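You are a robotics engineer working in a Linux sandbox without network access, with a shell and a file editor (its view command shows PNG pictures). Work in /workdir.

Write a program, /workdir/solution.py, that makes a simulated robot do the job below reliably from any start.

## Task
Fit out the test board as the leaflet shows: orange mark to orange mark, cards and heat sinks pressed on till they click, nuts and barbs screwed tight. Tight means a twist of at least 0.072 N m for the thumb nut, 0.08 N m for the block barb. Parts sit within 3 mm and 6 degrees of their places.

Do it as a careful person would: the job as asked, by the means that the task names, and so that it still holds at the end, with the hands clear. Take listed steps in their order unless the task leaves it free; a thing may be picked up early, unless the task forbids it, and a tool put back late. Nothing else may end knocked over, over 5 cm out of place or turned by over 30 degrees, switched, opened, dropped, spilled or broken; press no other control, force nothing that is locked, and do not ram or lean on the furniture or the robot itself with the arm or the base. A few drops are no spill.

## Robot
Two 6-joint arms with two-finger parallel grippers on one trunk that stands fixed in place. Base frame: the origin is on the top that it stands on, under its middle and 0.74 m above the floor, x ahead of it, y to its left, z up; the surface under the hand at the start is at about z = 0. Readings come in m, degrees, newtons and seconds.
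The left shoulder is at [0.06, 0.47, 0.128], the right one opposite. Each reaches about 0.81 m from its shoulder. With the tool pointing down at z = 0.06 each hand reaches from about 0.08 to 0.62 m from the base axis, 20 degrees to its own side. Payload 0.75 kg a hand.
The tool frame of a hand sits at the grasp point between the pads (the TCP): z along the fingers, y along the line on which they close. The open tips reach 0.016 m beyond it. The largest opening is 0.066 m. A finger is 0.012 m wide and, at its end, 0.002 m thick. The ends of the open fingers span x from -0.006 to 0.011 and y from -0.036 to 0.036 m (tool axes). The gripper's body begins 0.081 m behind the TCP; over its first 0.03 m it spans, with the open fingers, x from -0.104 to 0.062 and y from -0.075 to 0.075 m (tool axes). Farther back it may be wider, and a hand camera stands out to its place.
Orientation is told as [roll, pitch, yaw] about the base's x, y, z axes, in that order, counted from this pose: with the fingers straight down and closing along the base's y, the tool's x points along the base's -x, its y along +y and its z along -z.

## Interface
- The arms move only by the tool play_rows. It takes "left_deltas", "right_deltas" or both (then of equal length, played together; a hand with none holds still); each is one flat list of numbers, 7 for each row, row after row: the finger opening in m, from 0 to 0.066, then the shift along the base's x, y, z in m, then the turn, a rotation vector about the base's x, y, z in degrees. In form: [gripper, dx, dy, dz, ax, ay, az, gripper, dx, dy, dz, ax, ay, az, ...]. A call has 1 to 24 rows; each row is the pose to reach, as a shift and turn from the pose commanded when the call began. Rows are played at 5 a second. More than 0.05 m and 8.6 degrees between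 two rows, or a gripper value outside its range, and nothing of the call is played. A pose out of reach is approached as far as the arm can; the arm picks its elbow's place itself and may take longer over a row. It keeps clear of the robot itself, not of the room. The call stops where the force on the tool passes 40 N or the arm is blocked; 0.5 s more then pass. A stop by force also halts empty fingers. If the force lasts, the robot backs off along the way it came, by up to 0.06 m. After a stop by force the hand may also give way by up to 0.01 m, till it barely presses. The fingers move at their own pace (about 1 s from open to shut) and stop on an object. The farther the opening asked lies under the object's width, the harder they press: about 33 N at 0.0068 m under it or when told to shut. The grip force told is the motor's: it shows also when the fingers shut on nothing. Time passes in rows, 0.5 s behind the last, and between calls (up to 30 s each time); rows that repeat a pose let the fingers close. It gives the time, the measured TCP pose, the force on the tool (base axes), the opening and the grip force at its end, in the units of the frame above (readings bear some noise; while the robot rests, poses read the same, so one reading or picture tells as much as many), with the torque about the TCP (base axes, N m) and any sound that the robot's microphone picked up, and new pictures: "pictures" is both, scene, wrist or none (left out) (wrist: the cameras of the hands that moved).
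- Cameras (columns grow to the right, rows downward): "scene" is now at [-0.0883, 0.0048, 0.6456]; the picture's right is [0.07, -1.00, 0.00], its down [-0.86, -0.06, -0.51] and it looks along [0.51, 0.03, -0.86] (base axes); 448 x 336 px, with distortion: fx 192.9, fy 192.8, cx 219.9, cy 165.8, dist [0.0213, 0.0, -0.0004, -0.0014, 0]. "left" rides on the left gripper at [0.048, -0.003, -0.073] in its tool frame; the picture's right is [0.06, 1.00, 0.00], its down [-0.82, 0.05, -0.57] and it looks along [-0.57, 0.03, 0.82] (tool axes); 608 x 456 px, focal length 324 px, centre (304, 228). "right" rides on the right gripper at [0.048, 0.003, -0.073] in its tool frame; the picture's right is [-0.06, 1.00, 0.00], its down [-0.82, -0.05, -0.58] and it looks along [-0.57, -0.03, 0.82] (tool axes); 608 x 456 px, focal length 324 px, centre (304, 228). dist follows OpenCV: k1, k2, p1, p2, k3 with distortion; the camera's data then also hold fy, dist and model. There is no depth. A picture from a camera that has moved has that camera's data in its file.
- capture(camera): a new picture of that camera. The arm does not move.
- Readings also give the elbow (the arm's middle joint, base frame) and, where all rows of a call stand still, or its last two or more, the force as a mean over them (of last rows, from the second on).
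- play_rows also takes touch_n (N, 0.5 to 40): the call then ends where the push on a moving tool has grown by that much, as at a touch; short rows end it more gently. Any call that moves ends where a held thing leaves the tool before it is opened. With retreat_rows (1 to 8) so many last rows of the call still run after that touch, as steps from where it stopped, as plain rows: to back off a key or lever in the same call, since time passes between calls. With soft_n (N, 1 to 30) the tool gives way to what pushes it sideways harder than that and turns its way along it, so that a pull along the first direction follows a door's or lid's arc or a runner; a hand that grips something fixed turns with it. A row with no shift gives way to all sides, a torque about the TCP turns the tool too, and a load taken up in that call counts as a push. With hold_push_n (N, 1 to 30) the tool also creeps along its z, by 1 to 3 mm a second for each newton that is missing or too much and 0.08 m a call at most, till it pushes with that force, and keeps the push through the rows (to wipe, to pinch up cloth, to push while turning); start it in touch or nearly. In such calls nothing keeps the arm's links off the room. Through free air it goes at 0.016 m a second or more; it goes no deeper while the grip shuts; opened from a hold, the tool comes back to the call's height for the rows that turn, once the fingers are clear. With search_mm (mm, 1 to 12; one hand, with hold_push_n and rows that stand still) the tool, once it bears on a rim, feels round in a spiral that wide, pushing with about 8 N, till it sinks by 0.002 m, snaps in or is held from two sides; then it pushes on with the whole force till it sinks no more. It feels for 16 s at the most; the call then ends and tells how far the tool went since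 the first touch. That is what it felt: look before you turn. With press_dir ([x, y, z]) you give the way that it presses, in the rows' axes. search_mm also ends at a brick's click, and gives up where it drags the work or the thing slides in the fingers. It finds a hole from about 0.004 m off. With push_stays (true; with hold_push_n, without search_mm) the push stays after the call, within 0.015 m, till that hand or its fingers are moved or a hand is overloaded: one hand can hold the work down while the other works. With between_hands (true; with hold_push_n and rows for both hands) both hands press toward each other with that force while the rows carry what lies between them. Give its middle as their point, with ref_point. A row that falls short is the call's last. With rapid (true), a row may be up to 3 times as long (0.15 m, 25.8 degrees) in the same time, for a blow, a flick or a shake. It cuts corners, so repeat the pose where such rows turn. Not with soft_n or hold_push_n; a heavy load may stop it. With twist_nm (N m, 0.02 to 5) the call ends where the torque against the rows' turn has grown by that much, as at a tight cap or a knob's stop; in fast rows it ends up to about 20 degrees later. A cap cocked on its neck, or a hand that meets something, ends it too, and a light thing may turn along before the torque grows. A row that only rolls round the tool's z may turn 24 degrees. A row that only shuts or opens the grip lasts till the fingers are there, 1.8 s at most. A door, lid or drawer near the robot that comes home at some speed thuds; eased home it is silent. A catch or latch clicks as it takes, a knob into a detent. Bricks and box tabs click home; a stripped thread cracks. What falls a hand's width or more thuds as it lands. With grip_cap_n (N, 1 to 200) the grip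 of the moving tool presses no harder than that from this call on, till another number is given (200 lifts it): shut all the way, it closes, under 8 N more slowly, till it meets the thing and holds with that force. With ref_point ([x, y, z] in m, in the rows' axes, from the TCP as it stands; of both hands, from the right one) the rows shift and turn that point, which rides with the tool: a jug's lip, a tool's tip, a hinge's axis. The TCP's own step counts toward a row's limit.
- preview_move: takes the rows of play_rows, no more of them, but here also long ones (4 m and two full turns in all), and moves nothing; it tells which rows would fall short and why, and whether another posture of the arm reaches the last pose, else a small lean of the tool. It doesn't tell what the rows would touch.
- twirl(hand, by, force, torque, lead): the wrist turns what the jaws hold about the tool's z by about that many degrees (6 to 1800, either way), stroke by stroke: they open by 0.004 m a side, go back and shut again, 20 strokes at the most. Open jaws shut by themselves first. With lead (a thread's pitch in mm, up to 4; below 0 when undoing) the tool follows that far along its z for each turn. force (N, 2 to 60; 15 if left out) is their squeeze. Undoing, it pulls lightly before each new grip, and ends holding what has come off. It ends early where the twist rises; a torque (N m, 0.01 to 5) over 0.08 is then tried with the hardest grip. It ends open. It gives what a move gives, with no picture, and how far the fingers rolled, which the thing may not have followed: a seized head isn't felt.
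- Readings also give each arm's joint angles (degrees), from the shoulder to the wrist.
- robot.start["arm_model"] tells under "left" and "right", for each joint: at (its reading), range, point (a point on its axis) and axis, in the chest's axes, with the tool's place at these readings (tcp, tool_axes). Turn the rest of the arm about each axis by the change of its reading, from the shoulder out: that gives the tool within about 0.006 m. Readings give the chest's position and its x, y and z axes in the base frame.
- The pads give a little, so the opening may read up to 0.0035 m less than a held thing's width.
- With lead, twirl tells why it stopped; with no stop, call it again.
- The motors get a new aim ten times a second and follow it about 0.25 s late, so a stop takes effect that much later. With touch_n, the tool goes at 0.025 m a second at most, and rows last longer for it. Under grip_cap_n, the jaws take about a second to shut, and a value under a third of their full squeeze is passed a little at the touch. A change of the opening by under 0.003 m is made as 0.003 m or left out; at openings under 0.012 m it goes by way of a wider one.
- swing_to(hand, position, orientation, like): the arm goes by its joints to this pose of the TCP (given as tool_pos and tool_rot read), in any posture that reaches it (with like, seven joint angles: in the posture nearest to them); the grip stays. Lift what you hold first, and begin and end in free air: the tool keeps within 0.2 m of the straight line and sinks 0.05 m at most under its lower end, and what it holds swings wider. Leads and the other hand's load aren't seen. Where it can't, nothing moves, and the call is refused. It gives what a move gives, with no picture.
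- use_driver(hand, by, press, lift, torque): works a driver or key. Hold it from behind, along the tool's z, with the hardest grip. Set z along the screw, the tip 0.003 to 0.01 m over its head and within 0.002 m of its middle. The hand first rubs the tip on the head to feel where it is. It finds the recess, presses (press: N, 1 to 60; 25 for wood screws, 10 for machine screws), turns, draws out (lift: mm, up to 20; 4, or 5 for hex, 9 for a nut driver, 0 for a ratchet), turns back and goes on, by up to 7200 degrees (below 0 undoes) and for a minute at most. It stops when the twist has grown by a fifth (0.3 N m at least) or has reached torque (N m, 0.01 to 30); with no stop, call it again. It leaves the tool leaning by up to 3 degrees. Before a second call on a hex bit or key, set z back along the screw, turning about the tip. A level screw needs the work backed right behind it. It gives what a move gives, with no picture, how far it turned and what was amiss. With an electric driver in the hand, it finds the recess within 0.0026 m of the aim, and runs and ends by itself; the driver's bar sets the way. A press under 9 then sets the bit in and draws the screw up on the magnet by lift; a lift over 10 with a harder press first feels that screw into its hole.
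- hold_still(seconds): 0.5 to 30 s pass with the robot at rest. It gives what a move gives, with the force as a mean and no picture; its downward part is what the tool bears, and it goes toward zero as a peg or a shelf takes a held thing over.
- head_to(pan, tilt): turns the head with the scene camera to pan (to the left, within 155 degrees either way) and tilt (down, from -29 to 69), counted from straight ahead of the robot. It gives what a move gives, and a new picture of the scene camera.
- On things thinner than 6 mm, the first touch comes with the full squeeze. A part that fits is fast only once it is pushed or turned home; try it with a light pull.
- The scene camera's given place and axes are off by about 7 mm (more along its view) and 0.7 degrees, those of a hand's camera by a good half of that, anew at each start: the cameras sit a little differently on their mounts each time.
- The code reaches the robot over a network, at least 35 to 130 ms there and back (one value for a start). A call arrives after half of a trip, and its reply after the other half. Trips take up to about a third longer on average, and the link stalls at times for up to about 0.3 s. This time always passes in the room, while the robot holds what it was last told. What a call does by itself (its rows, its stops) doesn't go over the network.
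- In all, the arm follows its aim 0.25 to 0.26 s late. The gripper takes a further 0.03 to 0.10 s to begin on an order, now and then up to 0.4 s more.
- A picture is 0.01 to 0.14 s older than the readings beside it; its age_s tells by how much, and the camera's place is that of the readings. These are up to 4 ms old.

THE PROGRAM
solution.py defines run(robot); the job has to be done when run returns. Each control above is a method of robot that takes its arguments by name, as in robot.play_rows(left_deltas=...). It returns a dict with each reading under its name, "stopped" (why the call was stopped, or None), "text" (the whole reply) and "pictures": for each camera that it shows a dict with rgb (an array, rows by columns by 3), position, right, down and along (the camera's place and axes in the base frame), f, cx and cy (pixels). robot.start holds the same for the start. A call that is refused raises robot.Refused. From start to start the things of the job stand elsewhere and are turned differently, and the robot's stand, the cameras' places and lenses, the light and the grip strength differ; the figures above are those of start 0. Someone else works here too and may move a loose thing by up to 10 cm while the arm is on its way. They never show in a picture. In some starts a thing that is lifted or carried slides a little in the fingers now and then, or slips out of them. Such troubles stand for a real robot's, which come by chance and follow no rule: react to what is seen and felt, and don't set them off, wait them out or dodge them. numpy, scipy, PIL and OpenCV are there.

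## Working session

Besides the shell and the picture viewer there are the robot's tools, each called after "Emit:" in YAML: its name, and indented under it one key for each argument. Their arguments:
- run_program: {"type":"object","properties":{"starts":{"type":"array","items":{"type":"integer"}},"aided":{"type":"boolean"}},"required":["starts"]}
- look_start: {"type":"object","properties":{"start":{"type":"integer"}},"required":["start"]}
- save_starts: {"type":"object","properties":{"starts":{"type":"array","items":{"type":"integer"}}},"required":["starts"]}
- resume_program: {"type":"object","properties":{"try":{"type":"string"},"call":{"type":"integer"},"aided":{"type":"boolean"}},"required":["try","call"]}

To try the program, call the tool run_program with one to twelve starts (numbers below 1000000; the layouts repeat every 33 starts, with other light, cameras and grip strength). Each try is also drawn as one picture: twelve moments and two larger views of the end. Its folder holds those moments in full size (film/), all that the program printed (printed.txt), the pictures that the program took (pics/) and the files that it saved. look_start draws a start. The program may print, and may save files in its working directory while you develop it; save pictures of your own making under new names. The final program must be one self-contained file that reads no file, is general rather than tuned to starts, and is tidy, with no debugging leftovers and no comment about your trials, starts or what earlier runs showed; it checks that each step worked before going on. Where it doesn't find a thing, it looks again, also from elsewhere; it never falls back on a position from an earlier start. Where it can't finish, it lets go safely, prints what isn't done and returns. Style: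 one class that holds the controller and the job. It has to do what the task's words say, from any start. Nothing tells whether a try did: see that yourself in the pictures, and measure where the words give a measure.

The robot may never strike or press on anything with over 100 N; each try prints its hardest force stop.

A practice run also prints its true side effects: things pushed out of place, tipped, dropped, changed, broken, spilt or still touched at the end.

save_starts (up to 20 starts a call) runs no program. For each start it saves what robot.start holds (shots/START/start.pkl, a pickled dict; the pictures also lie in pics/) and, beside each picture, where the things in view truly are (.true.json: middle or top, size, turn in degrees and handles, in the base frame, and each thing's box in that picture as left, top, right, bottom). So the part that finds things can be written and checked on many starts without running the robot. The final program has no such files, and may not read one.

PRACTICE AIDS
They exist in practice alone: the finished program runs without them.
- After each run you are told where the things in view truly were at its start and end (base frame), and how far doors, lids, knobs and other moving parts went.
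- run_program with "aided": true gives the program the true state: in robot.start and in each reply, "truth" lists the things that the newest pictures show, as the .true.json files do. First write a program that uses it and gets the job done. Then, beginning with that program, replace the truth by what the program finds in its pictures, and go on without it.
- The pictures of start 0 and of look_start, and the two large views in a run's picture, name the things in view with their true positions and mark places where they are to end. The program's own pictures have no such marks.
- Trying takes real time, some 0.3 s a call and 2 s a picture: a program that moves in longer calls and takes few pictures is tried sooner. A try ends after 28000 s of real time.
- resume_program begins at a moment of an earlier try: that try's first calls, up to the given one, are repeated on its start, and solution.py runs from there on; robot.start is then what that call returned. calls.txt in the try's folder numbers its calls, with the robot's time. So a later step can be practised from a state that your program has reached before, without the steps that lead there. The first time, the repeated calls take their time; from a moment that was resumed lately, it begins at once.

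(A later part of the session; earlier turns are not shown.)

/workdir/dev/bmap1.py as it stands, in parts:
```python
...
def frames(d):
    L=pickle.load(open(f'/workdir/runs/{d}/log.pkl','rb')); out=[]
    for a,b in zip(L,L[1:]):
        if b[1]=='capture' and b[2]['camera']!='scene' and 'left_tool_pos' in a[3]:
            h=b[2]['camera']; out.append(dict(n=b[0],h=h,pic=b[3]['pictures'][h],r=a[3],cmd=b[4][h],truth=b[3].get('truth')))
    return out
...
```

```bash
cd /workdir; cat dev/bmap1.py; cat dev/bmap3.py; cat dev/cal2.py; cat solution.py
```

```text
import sys; sys.path.insert(0,'/workdir/dev')
from lib0 import *
import cv2
def cam(p): 
    R=np.array([p['right'],p['down'],p['along']]).T; u,_,vt=np.linalg.svd(R); return np.array(p['position']),u@vt
def K(p): return np.array([[p['f'],0,p['cx']-0.5],[0,p['f'],p['cy']-0.5],[0,0,1]])
X0,Y0,RES,N=0.50,0.22,0.0004,(950,950)   # ortho: col=(Y0-y)/RES,row=(X0-x)/RES
ZB=0.01
def Hplane(p,c,R,z=ZB,res=RES,x0=X0,y0=Y0):
    A=np.array([[0,-res,x0],[-res,0,y0],[0,0,z]]); A[:,2]-=c
    return K(p)@R.T@A
def ortho(p,c,R): return cv2.warpPerspective(p['rgb'],Hplane(p,c,R),N,flags=cv2.INTER_CUBIC|cv2.WARP_INVERSE_MAP)
def frames(d):
    L=pickle.load(open(f'/workdir/runs/{d}/log.pkl','rb')); out=[]
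    for a,b in zip(L,L[1:]):
        if b[1]=='capture' and b[2]['camera']!='scene' and 'left_tool_pos' in a[3]:
            h=b[2]['camera']; out.append(dict(n=b[0],h=h,pic=b[3]['pictures'][h],r=a[3],cmd=b[4][h],truth=b[3].get('truth')))
    return out
if __name__=='__main__':
    F=frames('009_start20')
    ims=[cv2.resize(ortho(F[i]['pic'],*cam(F[i]['pic'])),None,fx=.5,fy=.5,interpolation=cv2.INTER_AREA) for i in (5,8,11,30,80,83,86,100)]
    cv2.imwrite('/workdir/v/a.png',np.vstack([np.hstack(ims[:4]),np.hstack(ims[4:])])[:,:,::-1])
from bmap1 import *
from scipy.optimize import least_squares
from scipy.sparse import lil_matrix
from scipy.spatial import cKDTree
def pads(o,res=RES,thr=0.05):
    g=o.astype(np.float32); s=0.0008/res
    r=np.log(cv2.GaussianBlur(g[...,0],(0,0),s)+12); w=cv2.GaussianBlur(g,(0,0),3*s)
    d=r-np.log(w[...,0]+12)
    k=int(8*s)|1; bg=cv2.medianBlur(o,k).astype(np.float32)
    green=(bg[...,1]>1.1*bg[...,0])&(bg[...,1]>1.04*bg[...,2])&(bg[...,1]>25)
    y,x=np.nonzero((d==cv2.dilate(d,np.ones((5,5))))&(d>thr)&green); m=(x>1)&(y>1)&(x<d.shape[1]-2)&(y<d.shape[0]-2); x,y=x[m],y[m]
    dx=(d[y,x+1]-d[y,x-1])/2; dy=(d[y+1,x]-d[y-1,x])/2; xx=d[y,x+1]+d[y,x-1]-2*d[y,x]; yy=d[y+1,x]+d[y-1,x]-2*d[y,x]; xy=(d[y+1,x+1]+d[y-1,x-1]-d[y+1,x-1]-d[y-1,x+1])/4
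    det=xx*yy-xy*xy; m=det>0.12*(xx+yy)**2; det[~m]=1
    P=np.c_[x-(yy*dx-xy*dy)/det,y-(xx*dy-xy*dx)/det]
    return P[m],d[y,x][m]
if __name__=='__main__':
    F=pickle.load(open('F.pkl','rb')); M=cv2.imread('../v/mosaic0.png')[:,:,::-1].copy()
    P,_=pads(M); Lm=np.c_[X0-P[:,1]*RES,Y0-P[:,0]*RES]; print(len(Lm))
    def proj(p,c,R,X): Y=(X-c)@R; return Y[:,:2]/Y[:,2:]*p['f']+[p['cx'],p['cy']]
    for it,tol in enumerate([0.0012,0.0008,0.0006]):
        obs=[]; allp=[]
        for i,f in enumerate(F):
            Q,_=pads(ortho(f['pic'],*f['pose'])); W=np.c_[X0-Q[:,1]*RES,Y0-Q[:,0]*RES]; allp.append(W)
            uv=cv2.perspectiveTransform(Q[None],Hplane(f['pic'],*f['pose']))[0]
            d,j=cKDTree(Lm).query(W); m=d<tol; f['n_in']=m.sum(); f['n_all']=len(W)
            if m.sum()>=12: obs+=[(i,jj,*u) for jj,u in zip(j[m],uv[m])]
        obs=np.array(obs); I=obs[:,0].astype(int); J=obs[:,1].astype(int); nf=len(F)
        c0=np.array([f['pose'][0] for f in F]); R0_=np.array([f['pose'][1] for f in F]); fs=np.array([f['pic']['f'] for f in F])
        def unpack(x): return c0+x[:nf*6].reshape(-1,6)[:,:3],Rot.from_rotvec(x[:nf*6].reshape(-1,6)[:,3:]).as_matrix()@R0_,Lm+x[nf*6:].reshape(-1,2)
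        def res(x):
            c,R,L=unpack(x); Y=np.einsum('ni,nij->nj',np.c_[L[J],np.full(len(J),ZB)]-c[I],R[I])
            return np.r_[(Y[:,:2]/Y[:,2:]*fs[I,None]+[304,228]-obs[:,2:]).ravel(),x*10]
        S=lil_matrix((len(I)*2+nf*6+len(Lm)*2,nf*6+len(Lm)*2),dtype=int); k=np.arange(len(I))
        for a in range(2):
            for b in range(6): S[2*k+a,I*6+b]=1
            for b in range(2): S[2*k+a,nf*6+J*2+b]=1
        n=S.shape[1]; S[len(I)*2+np.arange(n),np.arange(n)]=1
        r=least_squares(res,np.zeros(n),jac_sparsity=S,loss='soft_l1',f_scale=0.3,x_scale=1e-3,max_nfev=25)
        c,R,Lm=unpack(r.x); e=np.linalg.norm(res(r.x)[:len(I)*2].reshape(-1,2),axis=1)
        for i,f in enumerate(F): f['pose']=(c[i],R[i])
        print(len(I),'median px',np.median(e),np.percentile(e,90),'n_in',np.percentile([f['n_in'] for f in F],[0,10,50,90]),np.median([f['n_all'] for f in F]))
        cnt=np.bincount(J,minlength=len(Lm)); err=np.array([np.median(e[J==j]) if cnt[j] else 9 for j in range(len(Lm))])
        if it==0:
            A=np.vstack(allp); t=cKDTree(A); nb=np.array([len(x) for x in t.query_ball_point(A,0.0004)]); add=[]
            for j in np.argsort(-nb):
                if nb[j]<10: break
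                if np.min(np.linalg.norm(np.vstack([Lm]+add)-A[j],axis=1))>0.0015: add.append(A[j][None])
            Lm=np.vstack([Lm[cnt>=6]]+add); print('added',len(add))
        else: keep=(cnt>=8)&(err<0.5); Lm=Lm[keep]; cnt=cnt[keep]; err=err[keep]
        print(len(Lm))
    pickle.dump((F,Lm,cnt,err),open('F2.pkl','wb'))
from bmap1 import *
from scipy.optimize import least_squares
np.set_printoptions(precision=2,suppress=True,linewidth=170)
F,Lm,cnt,err=pickle.load(open('F3.pkl','rb'))
# board frame
S=0.986; B=rv([0,0,1.33]); O=np.array([0.30347,0.02692,ZB])
L=(np.c_[Lm,np.full(len(Lm),ZB)]-O)@B*S
run=0; mount={'left':(np.array([47.8,-2.67,-72.27])/1000,rv([-28.07,-26.44,83.57])),'right':(np.array([47.8,3.05,-73.5])/1000,rv([-26.87,-28.5,90.16]))}
for i,f in enumerate(F):
    if i and f['n']<F[i-1]['n']: run+=1
    f['run']=run; c,R=f['pose']; f['bpose']=((c-O)@B*S,B.T@R)
    h=f['h']; c,Rc=cam(f['pic']); R=Rc@mount[h][1].T; p=c-R@mount[h][0]; f['q']=ik(h,p,R)
F=[f for f in F if f['q'] is not None]
pickle.dump((F,L[:,:2],cnt,err),open('F4.pkl','wb'))
def grav(h,q):
    p,R,J,P=fk(h,q,True); X=J[3:].T; out=np.zeros(6)
    for k,c,m in [(1,(P[1]+P[2])/2,0.8),(2,P[2]*0.55+P[3]*0.45,0.75),(4,P[3]+R[:,2]*0.07,0.75)]:
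        for j in range(k+1): out[j]+=np.cross(c-P[j],[0,0,-9.81*m])@X[j]
    return out
prev={}
for f in F:
    k=(f['h'],f['run']); f['g']=grav(f['h'],f['q']); f['dir']=np.clip((f['q']-prev[k])/0.02,-1,1) if k in prev else np.zeros(6); prev[k]=f['q']
def fk2(h,q,e):
    A=rv(np.degrees([e[3],e[4],0]))@Rz(q[0]); Bm=A@Ry(q[1]); E=sh(h)+e[:3]+Bm@(UP*(1+e[5])); C=Bm@Ry(q[2]); W=E+C[:,2]*FORE*(1+e[6]); R=C@Rz(q[3])@Ry(q[4])@Rz(q[5]); return W+R[:,2]*HAND,R
def model(x,f,u):
    h=f['h']; a=x[4+(0 if h=='left' else 31):][:31]*u
    p,R=fk2(h,f['q']+a[:6]+a[6:12]*f['g']+a[12:18]*f['dir'],a[24:]); c=p+R@(mount[h][0]+a[18:21]*0.3); Rc=R@rv(np.degrees(a[21:24]))@mount[h][1]
    Bm=Rz(x[3]); return np.r_[(np.array([0.304,0.028,0.014])+x[:3]+Bm@f['bpose'][0]-c)*1000,logR(Bm@f['bpose'][1]@Rc.T)]
for run in (0,1):
    G=[f for f in F if f['run']==run]
    for name,extra in [('plain',[]),('base xyz',[24,25,26]),('links',[29,30]),('tilt',[27,28]),('flex',range(6,12)),('lash',range(12,18)),('all',list(range(6,18))+list(range(24,31)))]:
        u=np.zeros(31); u[:6]=1;u[18:24]=1;u[list(extra)]=1
        r=least_squares(lambda x:np.r_[np.concatenate([model(x,f,u)*[1,1,1,5,5,5] for f in G]),x*20],np.zeros(66),method='lm')
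        E=np.array([model(r.x,f,u) for f in G]); print(run,name,'rms',E.std(0),'board',r.x[:3]*1000,np.degrees(r.x[3]).round(2),np.array([r.x[4:35][list(extra)],r.x[35:][list(extra)]]).ravel()*1000 if name!='all' else '')
import sys; sys.path.insert(0,'/workdir/dev')
from lib0 import *
CAM=np.array([0.048,0,-0.073]); AL=np.array([-0.57,0,0.82])
def run(robot):
    sys.stdout=open('out.txt','w')
    b=Bot(robot); rng=np.random.default_rng(1)
    T=robot.start['truth']; m=np.mean([t['centre'] for t in T if t['name']=='memory stick' and abs(t['centre'][2]-0.022)<0.002][:1],0)
    c0=np.array([m[0]+0.015,0.03,0.01])
    b.glide('right',[0.3,-0.42,0.2],[0,0,0])
    for h in ['left','right']:
        n=0
        for g in (0.066,0.04,0.02,0.0,0.066): b.move(h,b.cmd[h][0],grip=g,hold=3); b.pic(h)
        while n<36:
            R=rpy2R([rng.uniform(-12,12),rng.uniform(-25,30),rng.uniform(-180,180)])
            c=c0+[*rng.uniform(-0.08,0.08,2),0]; dirn=rv(R[:,1]*10)@(R@AL)
            p=c-dirn*rng.uniform(0.16,0.3)-R@CAM
            q=ik(h,p,R)
            if p[2]<0.085 or p[0]>0.45 or p[0]<0.15 or not good(h,q): continue
            if abs(q[5]-ik(h,*b.cmd[h])[5])>1.6: continue
            b.glide(h,p,R); b.show(h); b.pic(h); n+=1
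            if n%12==0:
                for ax in range(3):
                    for d in [1,1,1,2,-1,-1,-2,-2,-3,-3]:
                        e=np.zeros(3); e[ax]=d*0.001*(1 if ax==n//12-1 else 0)
                        if ax==n//12-1: b.move(h,b.cmd[h][0]+e); b.show(h,'small'); b.pic(h)
        b.glide(h,[0.3,0.42 if h=='left' else -0.42,0.2],[0,0,0])
    b.save(); sys.stdout.flush()
```

View /workdir/start0/pics/000_scene.png

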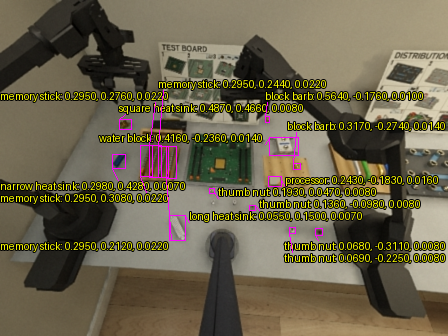

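View /workdir/v/mosaic1.png

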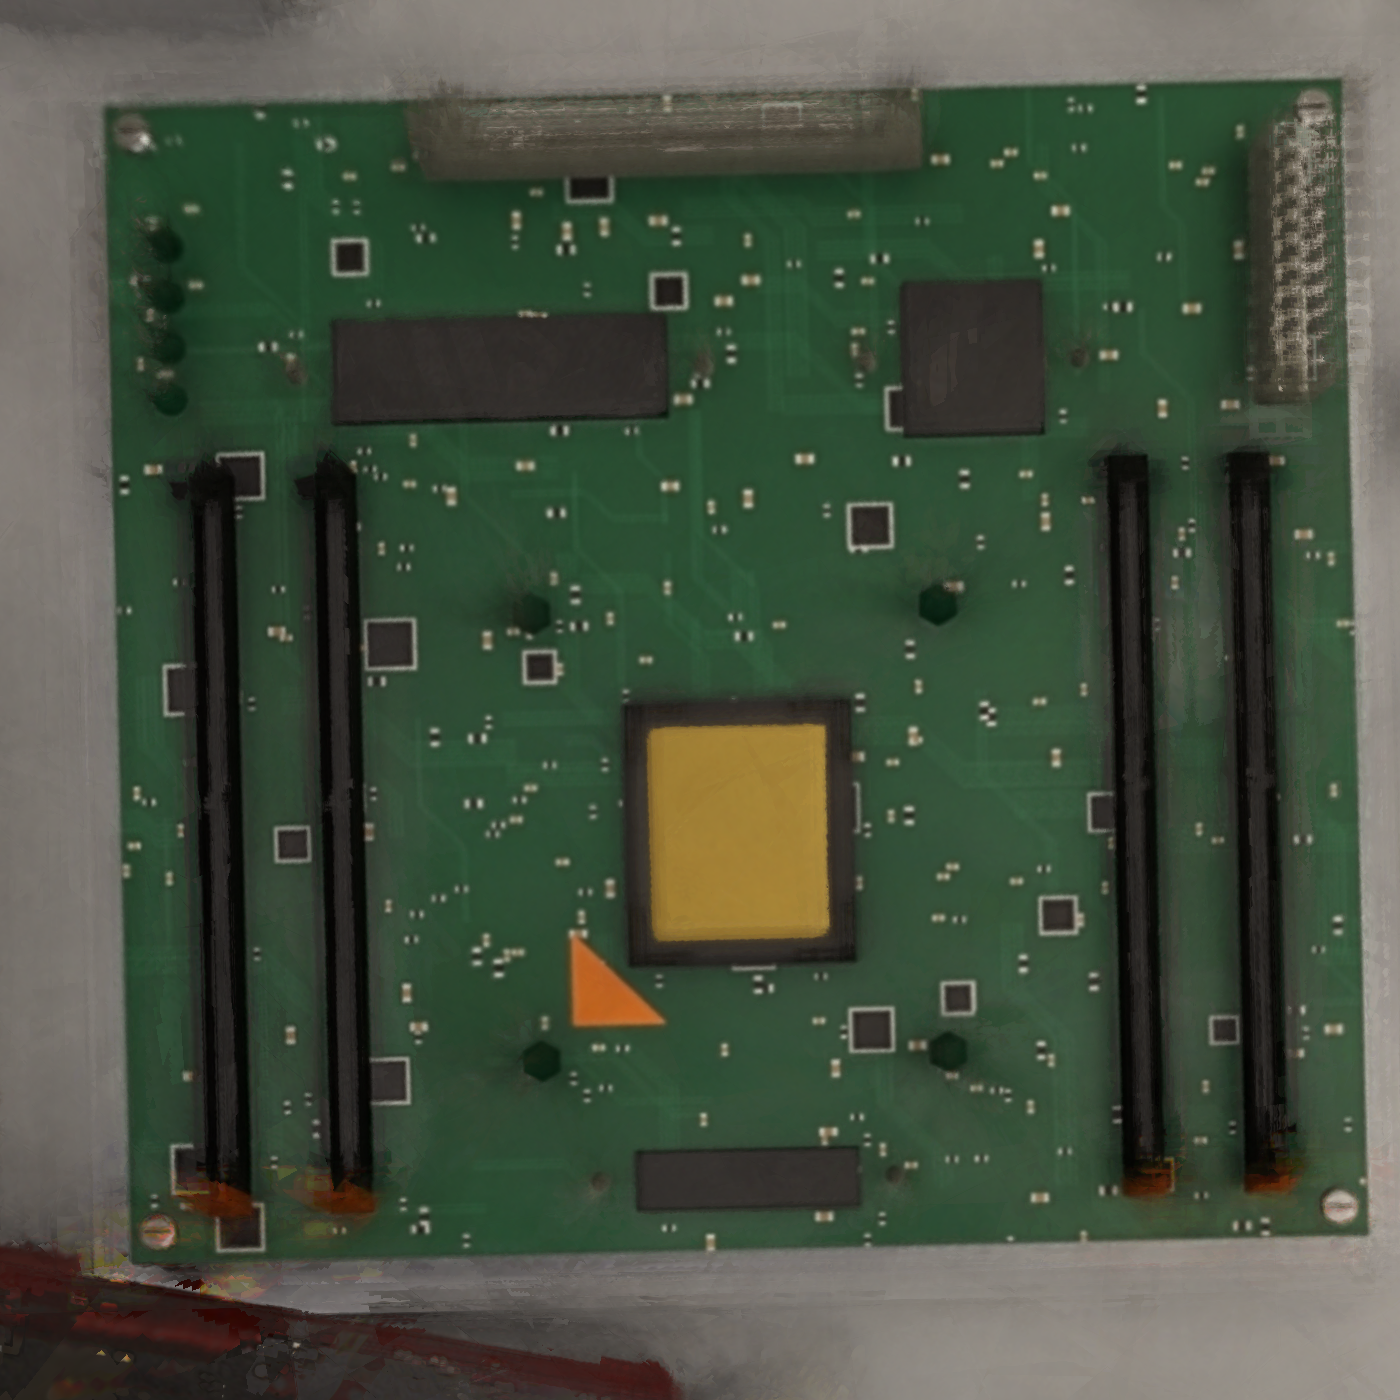

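```bash
cd /workdir; ls v runs runs/009_start20 shots/0 shots/0/pics; cat shots/0/pics/*scene*.true.json | head -c 2500; cat dev/sheet.py; cat dev/bmap5.py
```

```text
runs:
002_start1
004_start0
005_start0
006_start0
006_start7
007_start0
008_start0
009_start0
009_start13
009_start20

runs/009_start20:
calls.txt
film
film.png
log.pkl
out.txt
p
pics
printed.txt
solution.py

shots/0:
pics
start.pkl

shots/0/pics:
000_left.json
000_left.png
000_left.true.json
000_right.json
000_right.png
000_right.true.json
000_scene.json
000_scene.png
000_scene.true.json

v:
a.png
mosaic0.png
mosaic1.png
sc0.png
sc1.png
sc2.png
sc3.png
{"time_s": 0.0, "things": [{"name": "processor", "centre": [0.243, -0.183, 0.016], "size": [0.038, 0.045, 0.004], "yaw": 0.0, "tilt": 0, "foot_top_z": [0.014, 0.018], "box": [268, 176, 281, 186]}, {"name": "water block", "centre": [0.416, -0.236, 0.014], "size": [0.094, 0.102, 0.028], "yaw": -174.0, "tilt": 0, "foot_top_z": [0.0, 0.028], "box": [269, 137, 298, 155]}, {"name": "mounting spring", "centre": [0.43, -0.151, 0.009], "size": [0.012, 0.012, 0.018], "yaw": -143.0, "tilt": 0, "foot_top_z": [0.0, 0.018]}, {"name": "narrow heat sink", "centre": [0.298, 0.428, 0.007], "size": [0.069, 0.014, 0.02], "yaw": 167.0, "tilt": 90, "foot_top_z": [0.0, 0.014], "box": [112, 154, 125, 168]}, {"name": "long heat sink", "centre": [0.055, 0.15, 0.007], "size": [0.091, 0.022, 0.013], "yaw": 35.0, "tilt": 0, "foot_top_z": [0.0, 0.013], "box": [169, 215, 185, 240]}, {"name": "square heat sink", "centre": [0.487, 0.466, 0.008], "size": [0.053, 0.032, 0.015], "yaw": -48.0, "tilt": 0, "foot_top_z": [0.0, 0.015], "box": [119, 119, 131, 129]}, {"name": "thumb nut", "centre": [0.193, 0.047, 0.008], "size": [0.018, 0.018, 0.016], "yaw": 87.0, "tilt": 90, "foot_top_z": [-0.003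, 0.02], "box": [209, 188, 214, 193]}, {"name": "thumb nut", "centre": [0.136, -0.098, 0.008], "size": [0.018, 0.018, 0.016], "yaw": 3.0, "tilt": 0, "foot_top_z": [0.0, 0.016], "box": [249, 205, 255, 210]}, {"name": "thumb nut", "centre": [0.068, -0.311, 0.008], "size": [0.018, 0.018, 0.016], "yaw": -9.0, "tilt": 0, "foot_top_z": [0.0, 0.016], "box": [315, 228, 322, 235]}, {"name": "thumb nut", "centre": [0.069, -0.225, 0.008], "size": [0.018, 0.018, 0.016], "yaw": 89.0, "tilt": 0, "foot_top_z": [0.0, 0.016], "box": [289, 227, 295, 233]}, {"name": "block barb", "centre": [0.317, -0.274, 0.014], "size": [0.02, 0.02, 0.029], "yaw": -47.0, "tilt": 90, "foot_top_z": [0.004, 0.024], "box": [293, 163, 300, 169]}, {"name": "block barb", "centre": [0.564, -0.176, 0.01], "size": [0.02, 0.02, 0.029], "yaw": 1.0, "tilt": 90, "foot_top_z": [0.0, 0.02], "box": [265, 116, 269, 122]}, {"name": "memory stick", "centre": [0.295, 0.308, 0.022], "size": [0.007, 0.133, 0.036], "yaw": -90.0, "tilt": 0, "foot_top_z": [0.004, 0.04], "box": [140, 145, 152, 176]}, {"name": "memory stick", "centre": [0.295, 0.276, 0.022], "size": [0.007, 0.133, 0.036], "yaw": -90.0, "tilt": 0, "foot_top_z": [0.004, 0.04], "box": [149, 145, 161, 177]}, {"name": "memory stick", "centre": [0.295, 0.244, 0.022], "size": [0.007, 0.133, 0.036], "yaw": 90import sys,cv2,numpy as np,glob
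# usage: sheet.py out cols scale flip crop(x0,y0,x1,y1|-) files...
out,cols,sc,flip,crop=sys.argv[1],int(sys.argv[2]),float(sys.argv[3]),int(sys.argv[4]),sys.argv[5]
import os
if os.path.exists(out): os.remove(out)
ims=[]
for f in sys.argv[6:]:
    i=cv2.imread(f)
    if crop!='-':
        x0,y0,x1,y1=map(int,crop.split(',')); i=i[y0:y1,x0:x1]
    if flip: i=i[::-1,::-1]
    i=cv2.resize(i,None,fx=sc,fy=sc,interpolation=cv2.INTER_CUBIC if sc>1 else cv2.INTER_AREA)
    cv2.putText(i,f.split('/')[-1][:-4],(3,14),0,0.45,(0,255,255),1); ims.append(i)
H=max(i.shape[0] for i in ims);W=max(i.shape[1] for i in ims)
ims=[np.pad(i,((0,H-i.shape[0]),(0,W-i.shape[1]),(0,0))) for i in ims]
while len(ims)%cols: ims.append(np.zeros_like(ims[0]))
cv2.imwrite(out,np.vstack([np.hstack(ims[k:k+cols]) for k in range(0,len(ims),cols)]))
from bmap1 import *
F,Lm,cnt,err=pickle.load(open('F3.pkl','rb'))
def mos(F,z,x0,y0,res,N,best=40):
    acc=[];val=[]
    for f in F:
        H=Hplane(f['pic'],*f['pose'],z=z,res=res,x0=x0,y0=y0)
        fm=cv2.dilate((cv2.blur(f['pic']['rgb'].max(2),(21,21))<50).astype(np.uint8),np.ones((9,9))); fm[:150]=0
        v=cv2.warpPerspective(1-fm,H,N,flags=cv2.WARP_INVERSE_MAP|cv2.INTER_NEAREST)>0
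        if v.mean()<0.3: continue
        acc.append(cv2.warpPerspective(f['pic']['rgb'],H,N,flags=cv2.INTER_CUBIC|cv2.WARP_INVERSE_MAP)); val.append(v)
        if len(acc)>=best: break
    acc=np.array(acc);val=np.array(val); out=np.zeros(N[::-1]+(3,),np.uint8)
    for r in range(0,N[1],50):
        a=np.where(val[:,r:r+50,:,None],acc[:,r:r+50],255); a.sort(0); k=val[:,r:r+50].sum(0)//2
        out[r:r+50]=np.take_along_axis(a,k[None,:,:,None],0)[0]
    return out
if __name__=='__main__':
    M=mos(F[74:],ZB,0.47,0.175,0.0002,(1400,1400),70); cv2.imwrite('../v/mosaic1.png',M[:,:,::-1])
    g=M.astype(float); dark=((g[...,1]<62)&(g[...,0]<40)).astype(np.uint8)
    n,lab,st,ce=cv2.connectedComponentsWithStats(cv2.morphologyEx(dark,cv2.MORPH_OPEN,np.ones((9,9))))
    for i in range(1,n):
        if 600<st[i,4]<2500: print(st[i],ce[i],0.47-ce[i][1]*0.0002,0.175-ce[i][0]*0.0002)
    gold=((g[...,0]>150)&(g[...,2]<120)&(g[...,1]>130)).astype(np.uint8)
    cs=max(cv2.findContours(gold,0,1)[0],key=cv2.contourArea); print(cv2.minAreaRect(cs))
    green=((g[...,1]>1.15*g[...,0])).astype(np.uint8); cs=max(cv2.findContours(green,0,1)[0],key=cv2.contourArea); print(cv2.minAreaRect(cs))
```

```bash
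cd /workdir; python3 dev/sheet.py v/a.png 3 1 0 - shots/{1,4,9,12,17,22}/pics/000_right.png; python3 dev/sheet.py v/b.png 3 1 0 - shots/{2,5,8,14,19,30}/pics/000_left.png
```

```text
(no output)
```

View /workdir/v/a.png

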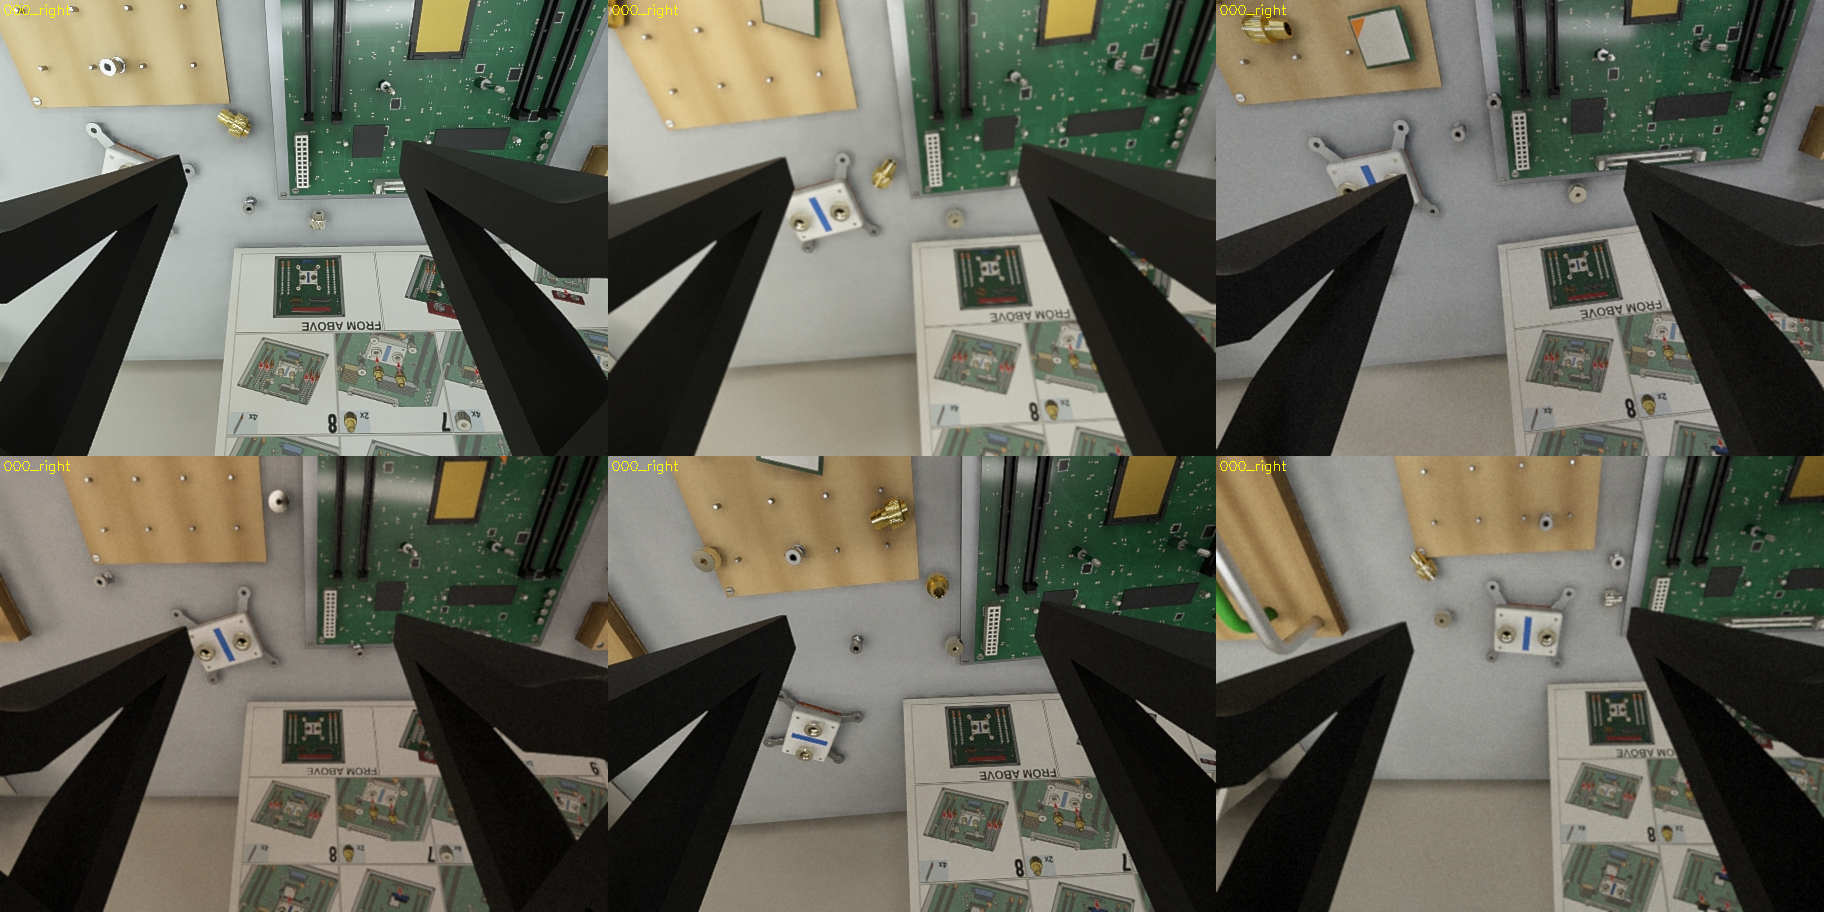

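View /workdir/v/b.png

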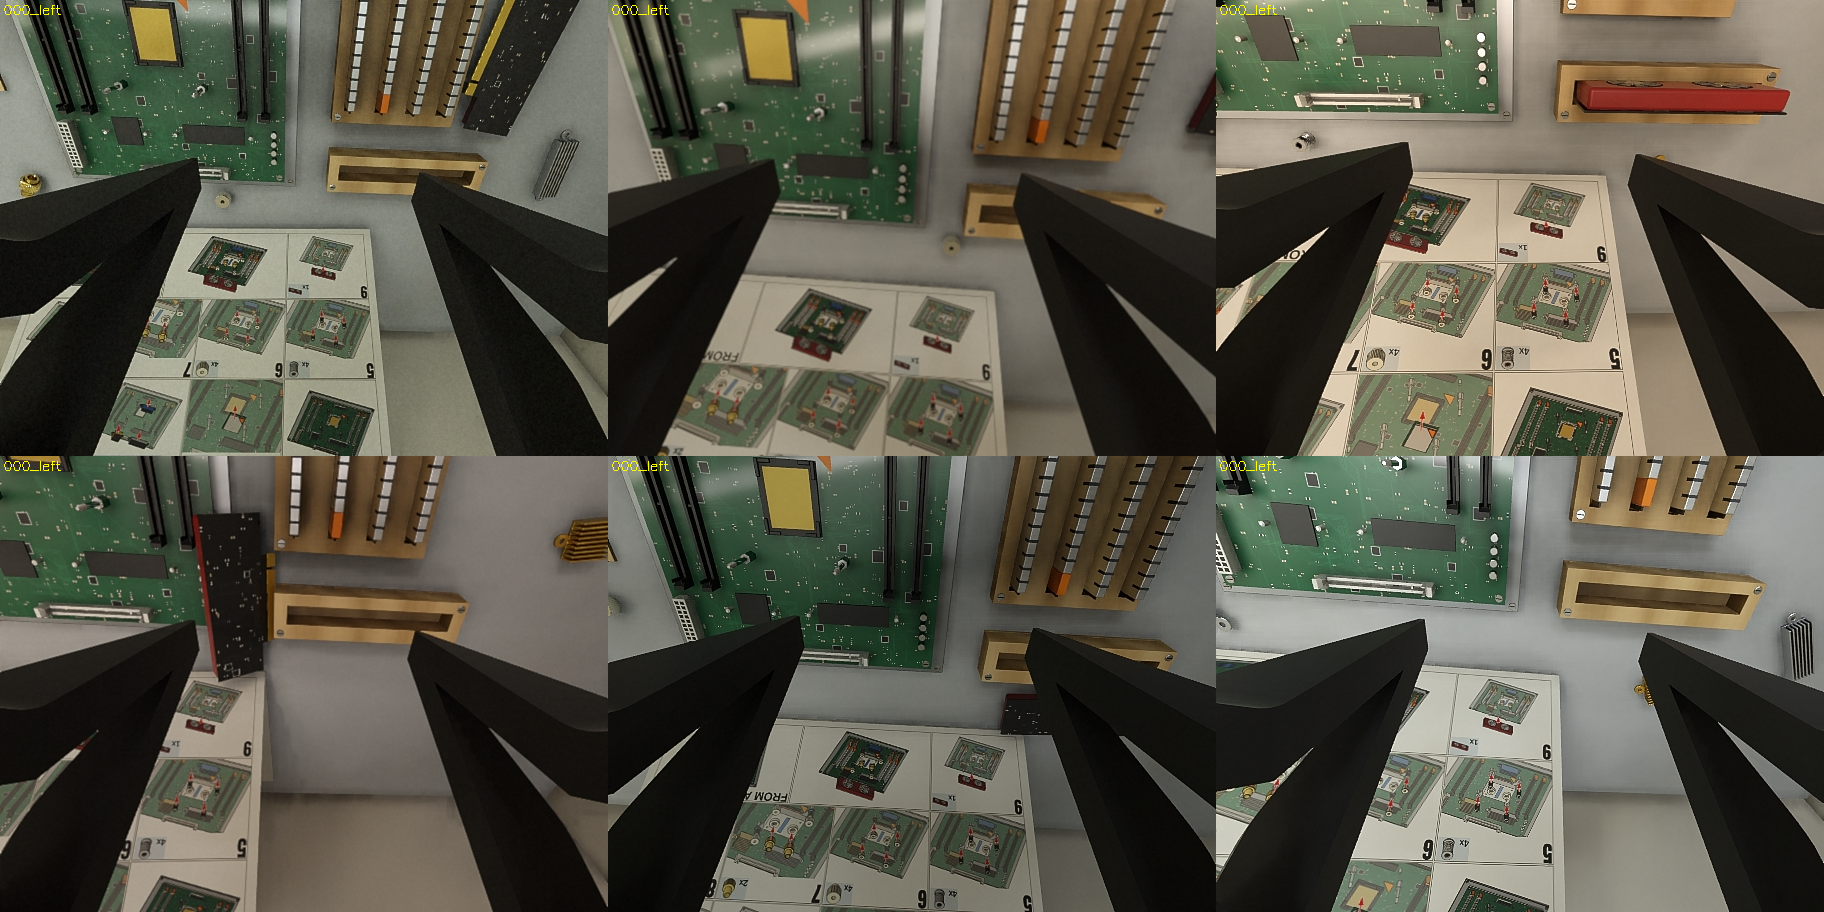

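```bash
cd /workdir; ls runs/009_start20/p | head -12; python3 - <<'E'
import sys; sys.path.insert(0,'dev')
from bmap1 import *
F=frames('009_start20')
for f in F[:5]: print(f['n'],f['r']['left_grip_width'])
ims=[(255*(f['pic']['rgb']/255.)**0.55).astype(np.uint8) for f in F[:4]]
cv2.imwrite('v/a.png',cv2.resize(np.vstack([np.hstack(ims[:2]),np.hstack(ims[2:])]),None,fx=1.4,fy=1.4,interpolation=cv2.INTER_CUBIC)[:,:,::-1])
E
```

```text
101.png
103.png
105.png
107.png
109.png
11.png
111.png
113.png
115.png
117.png
119.png
121.png
3 0.0659
5 0.0401
7 0.0199
9 0.0
11 0.0659
```

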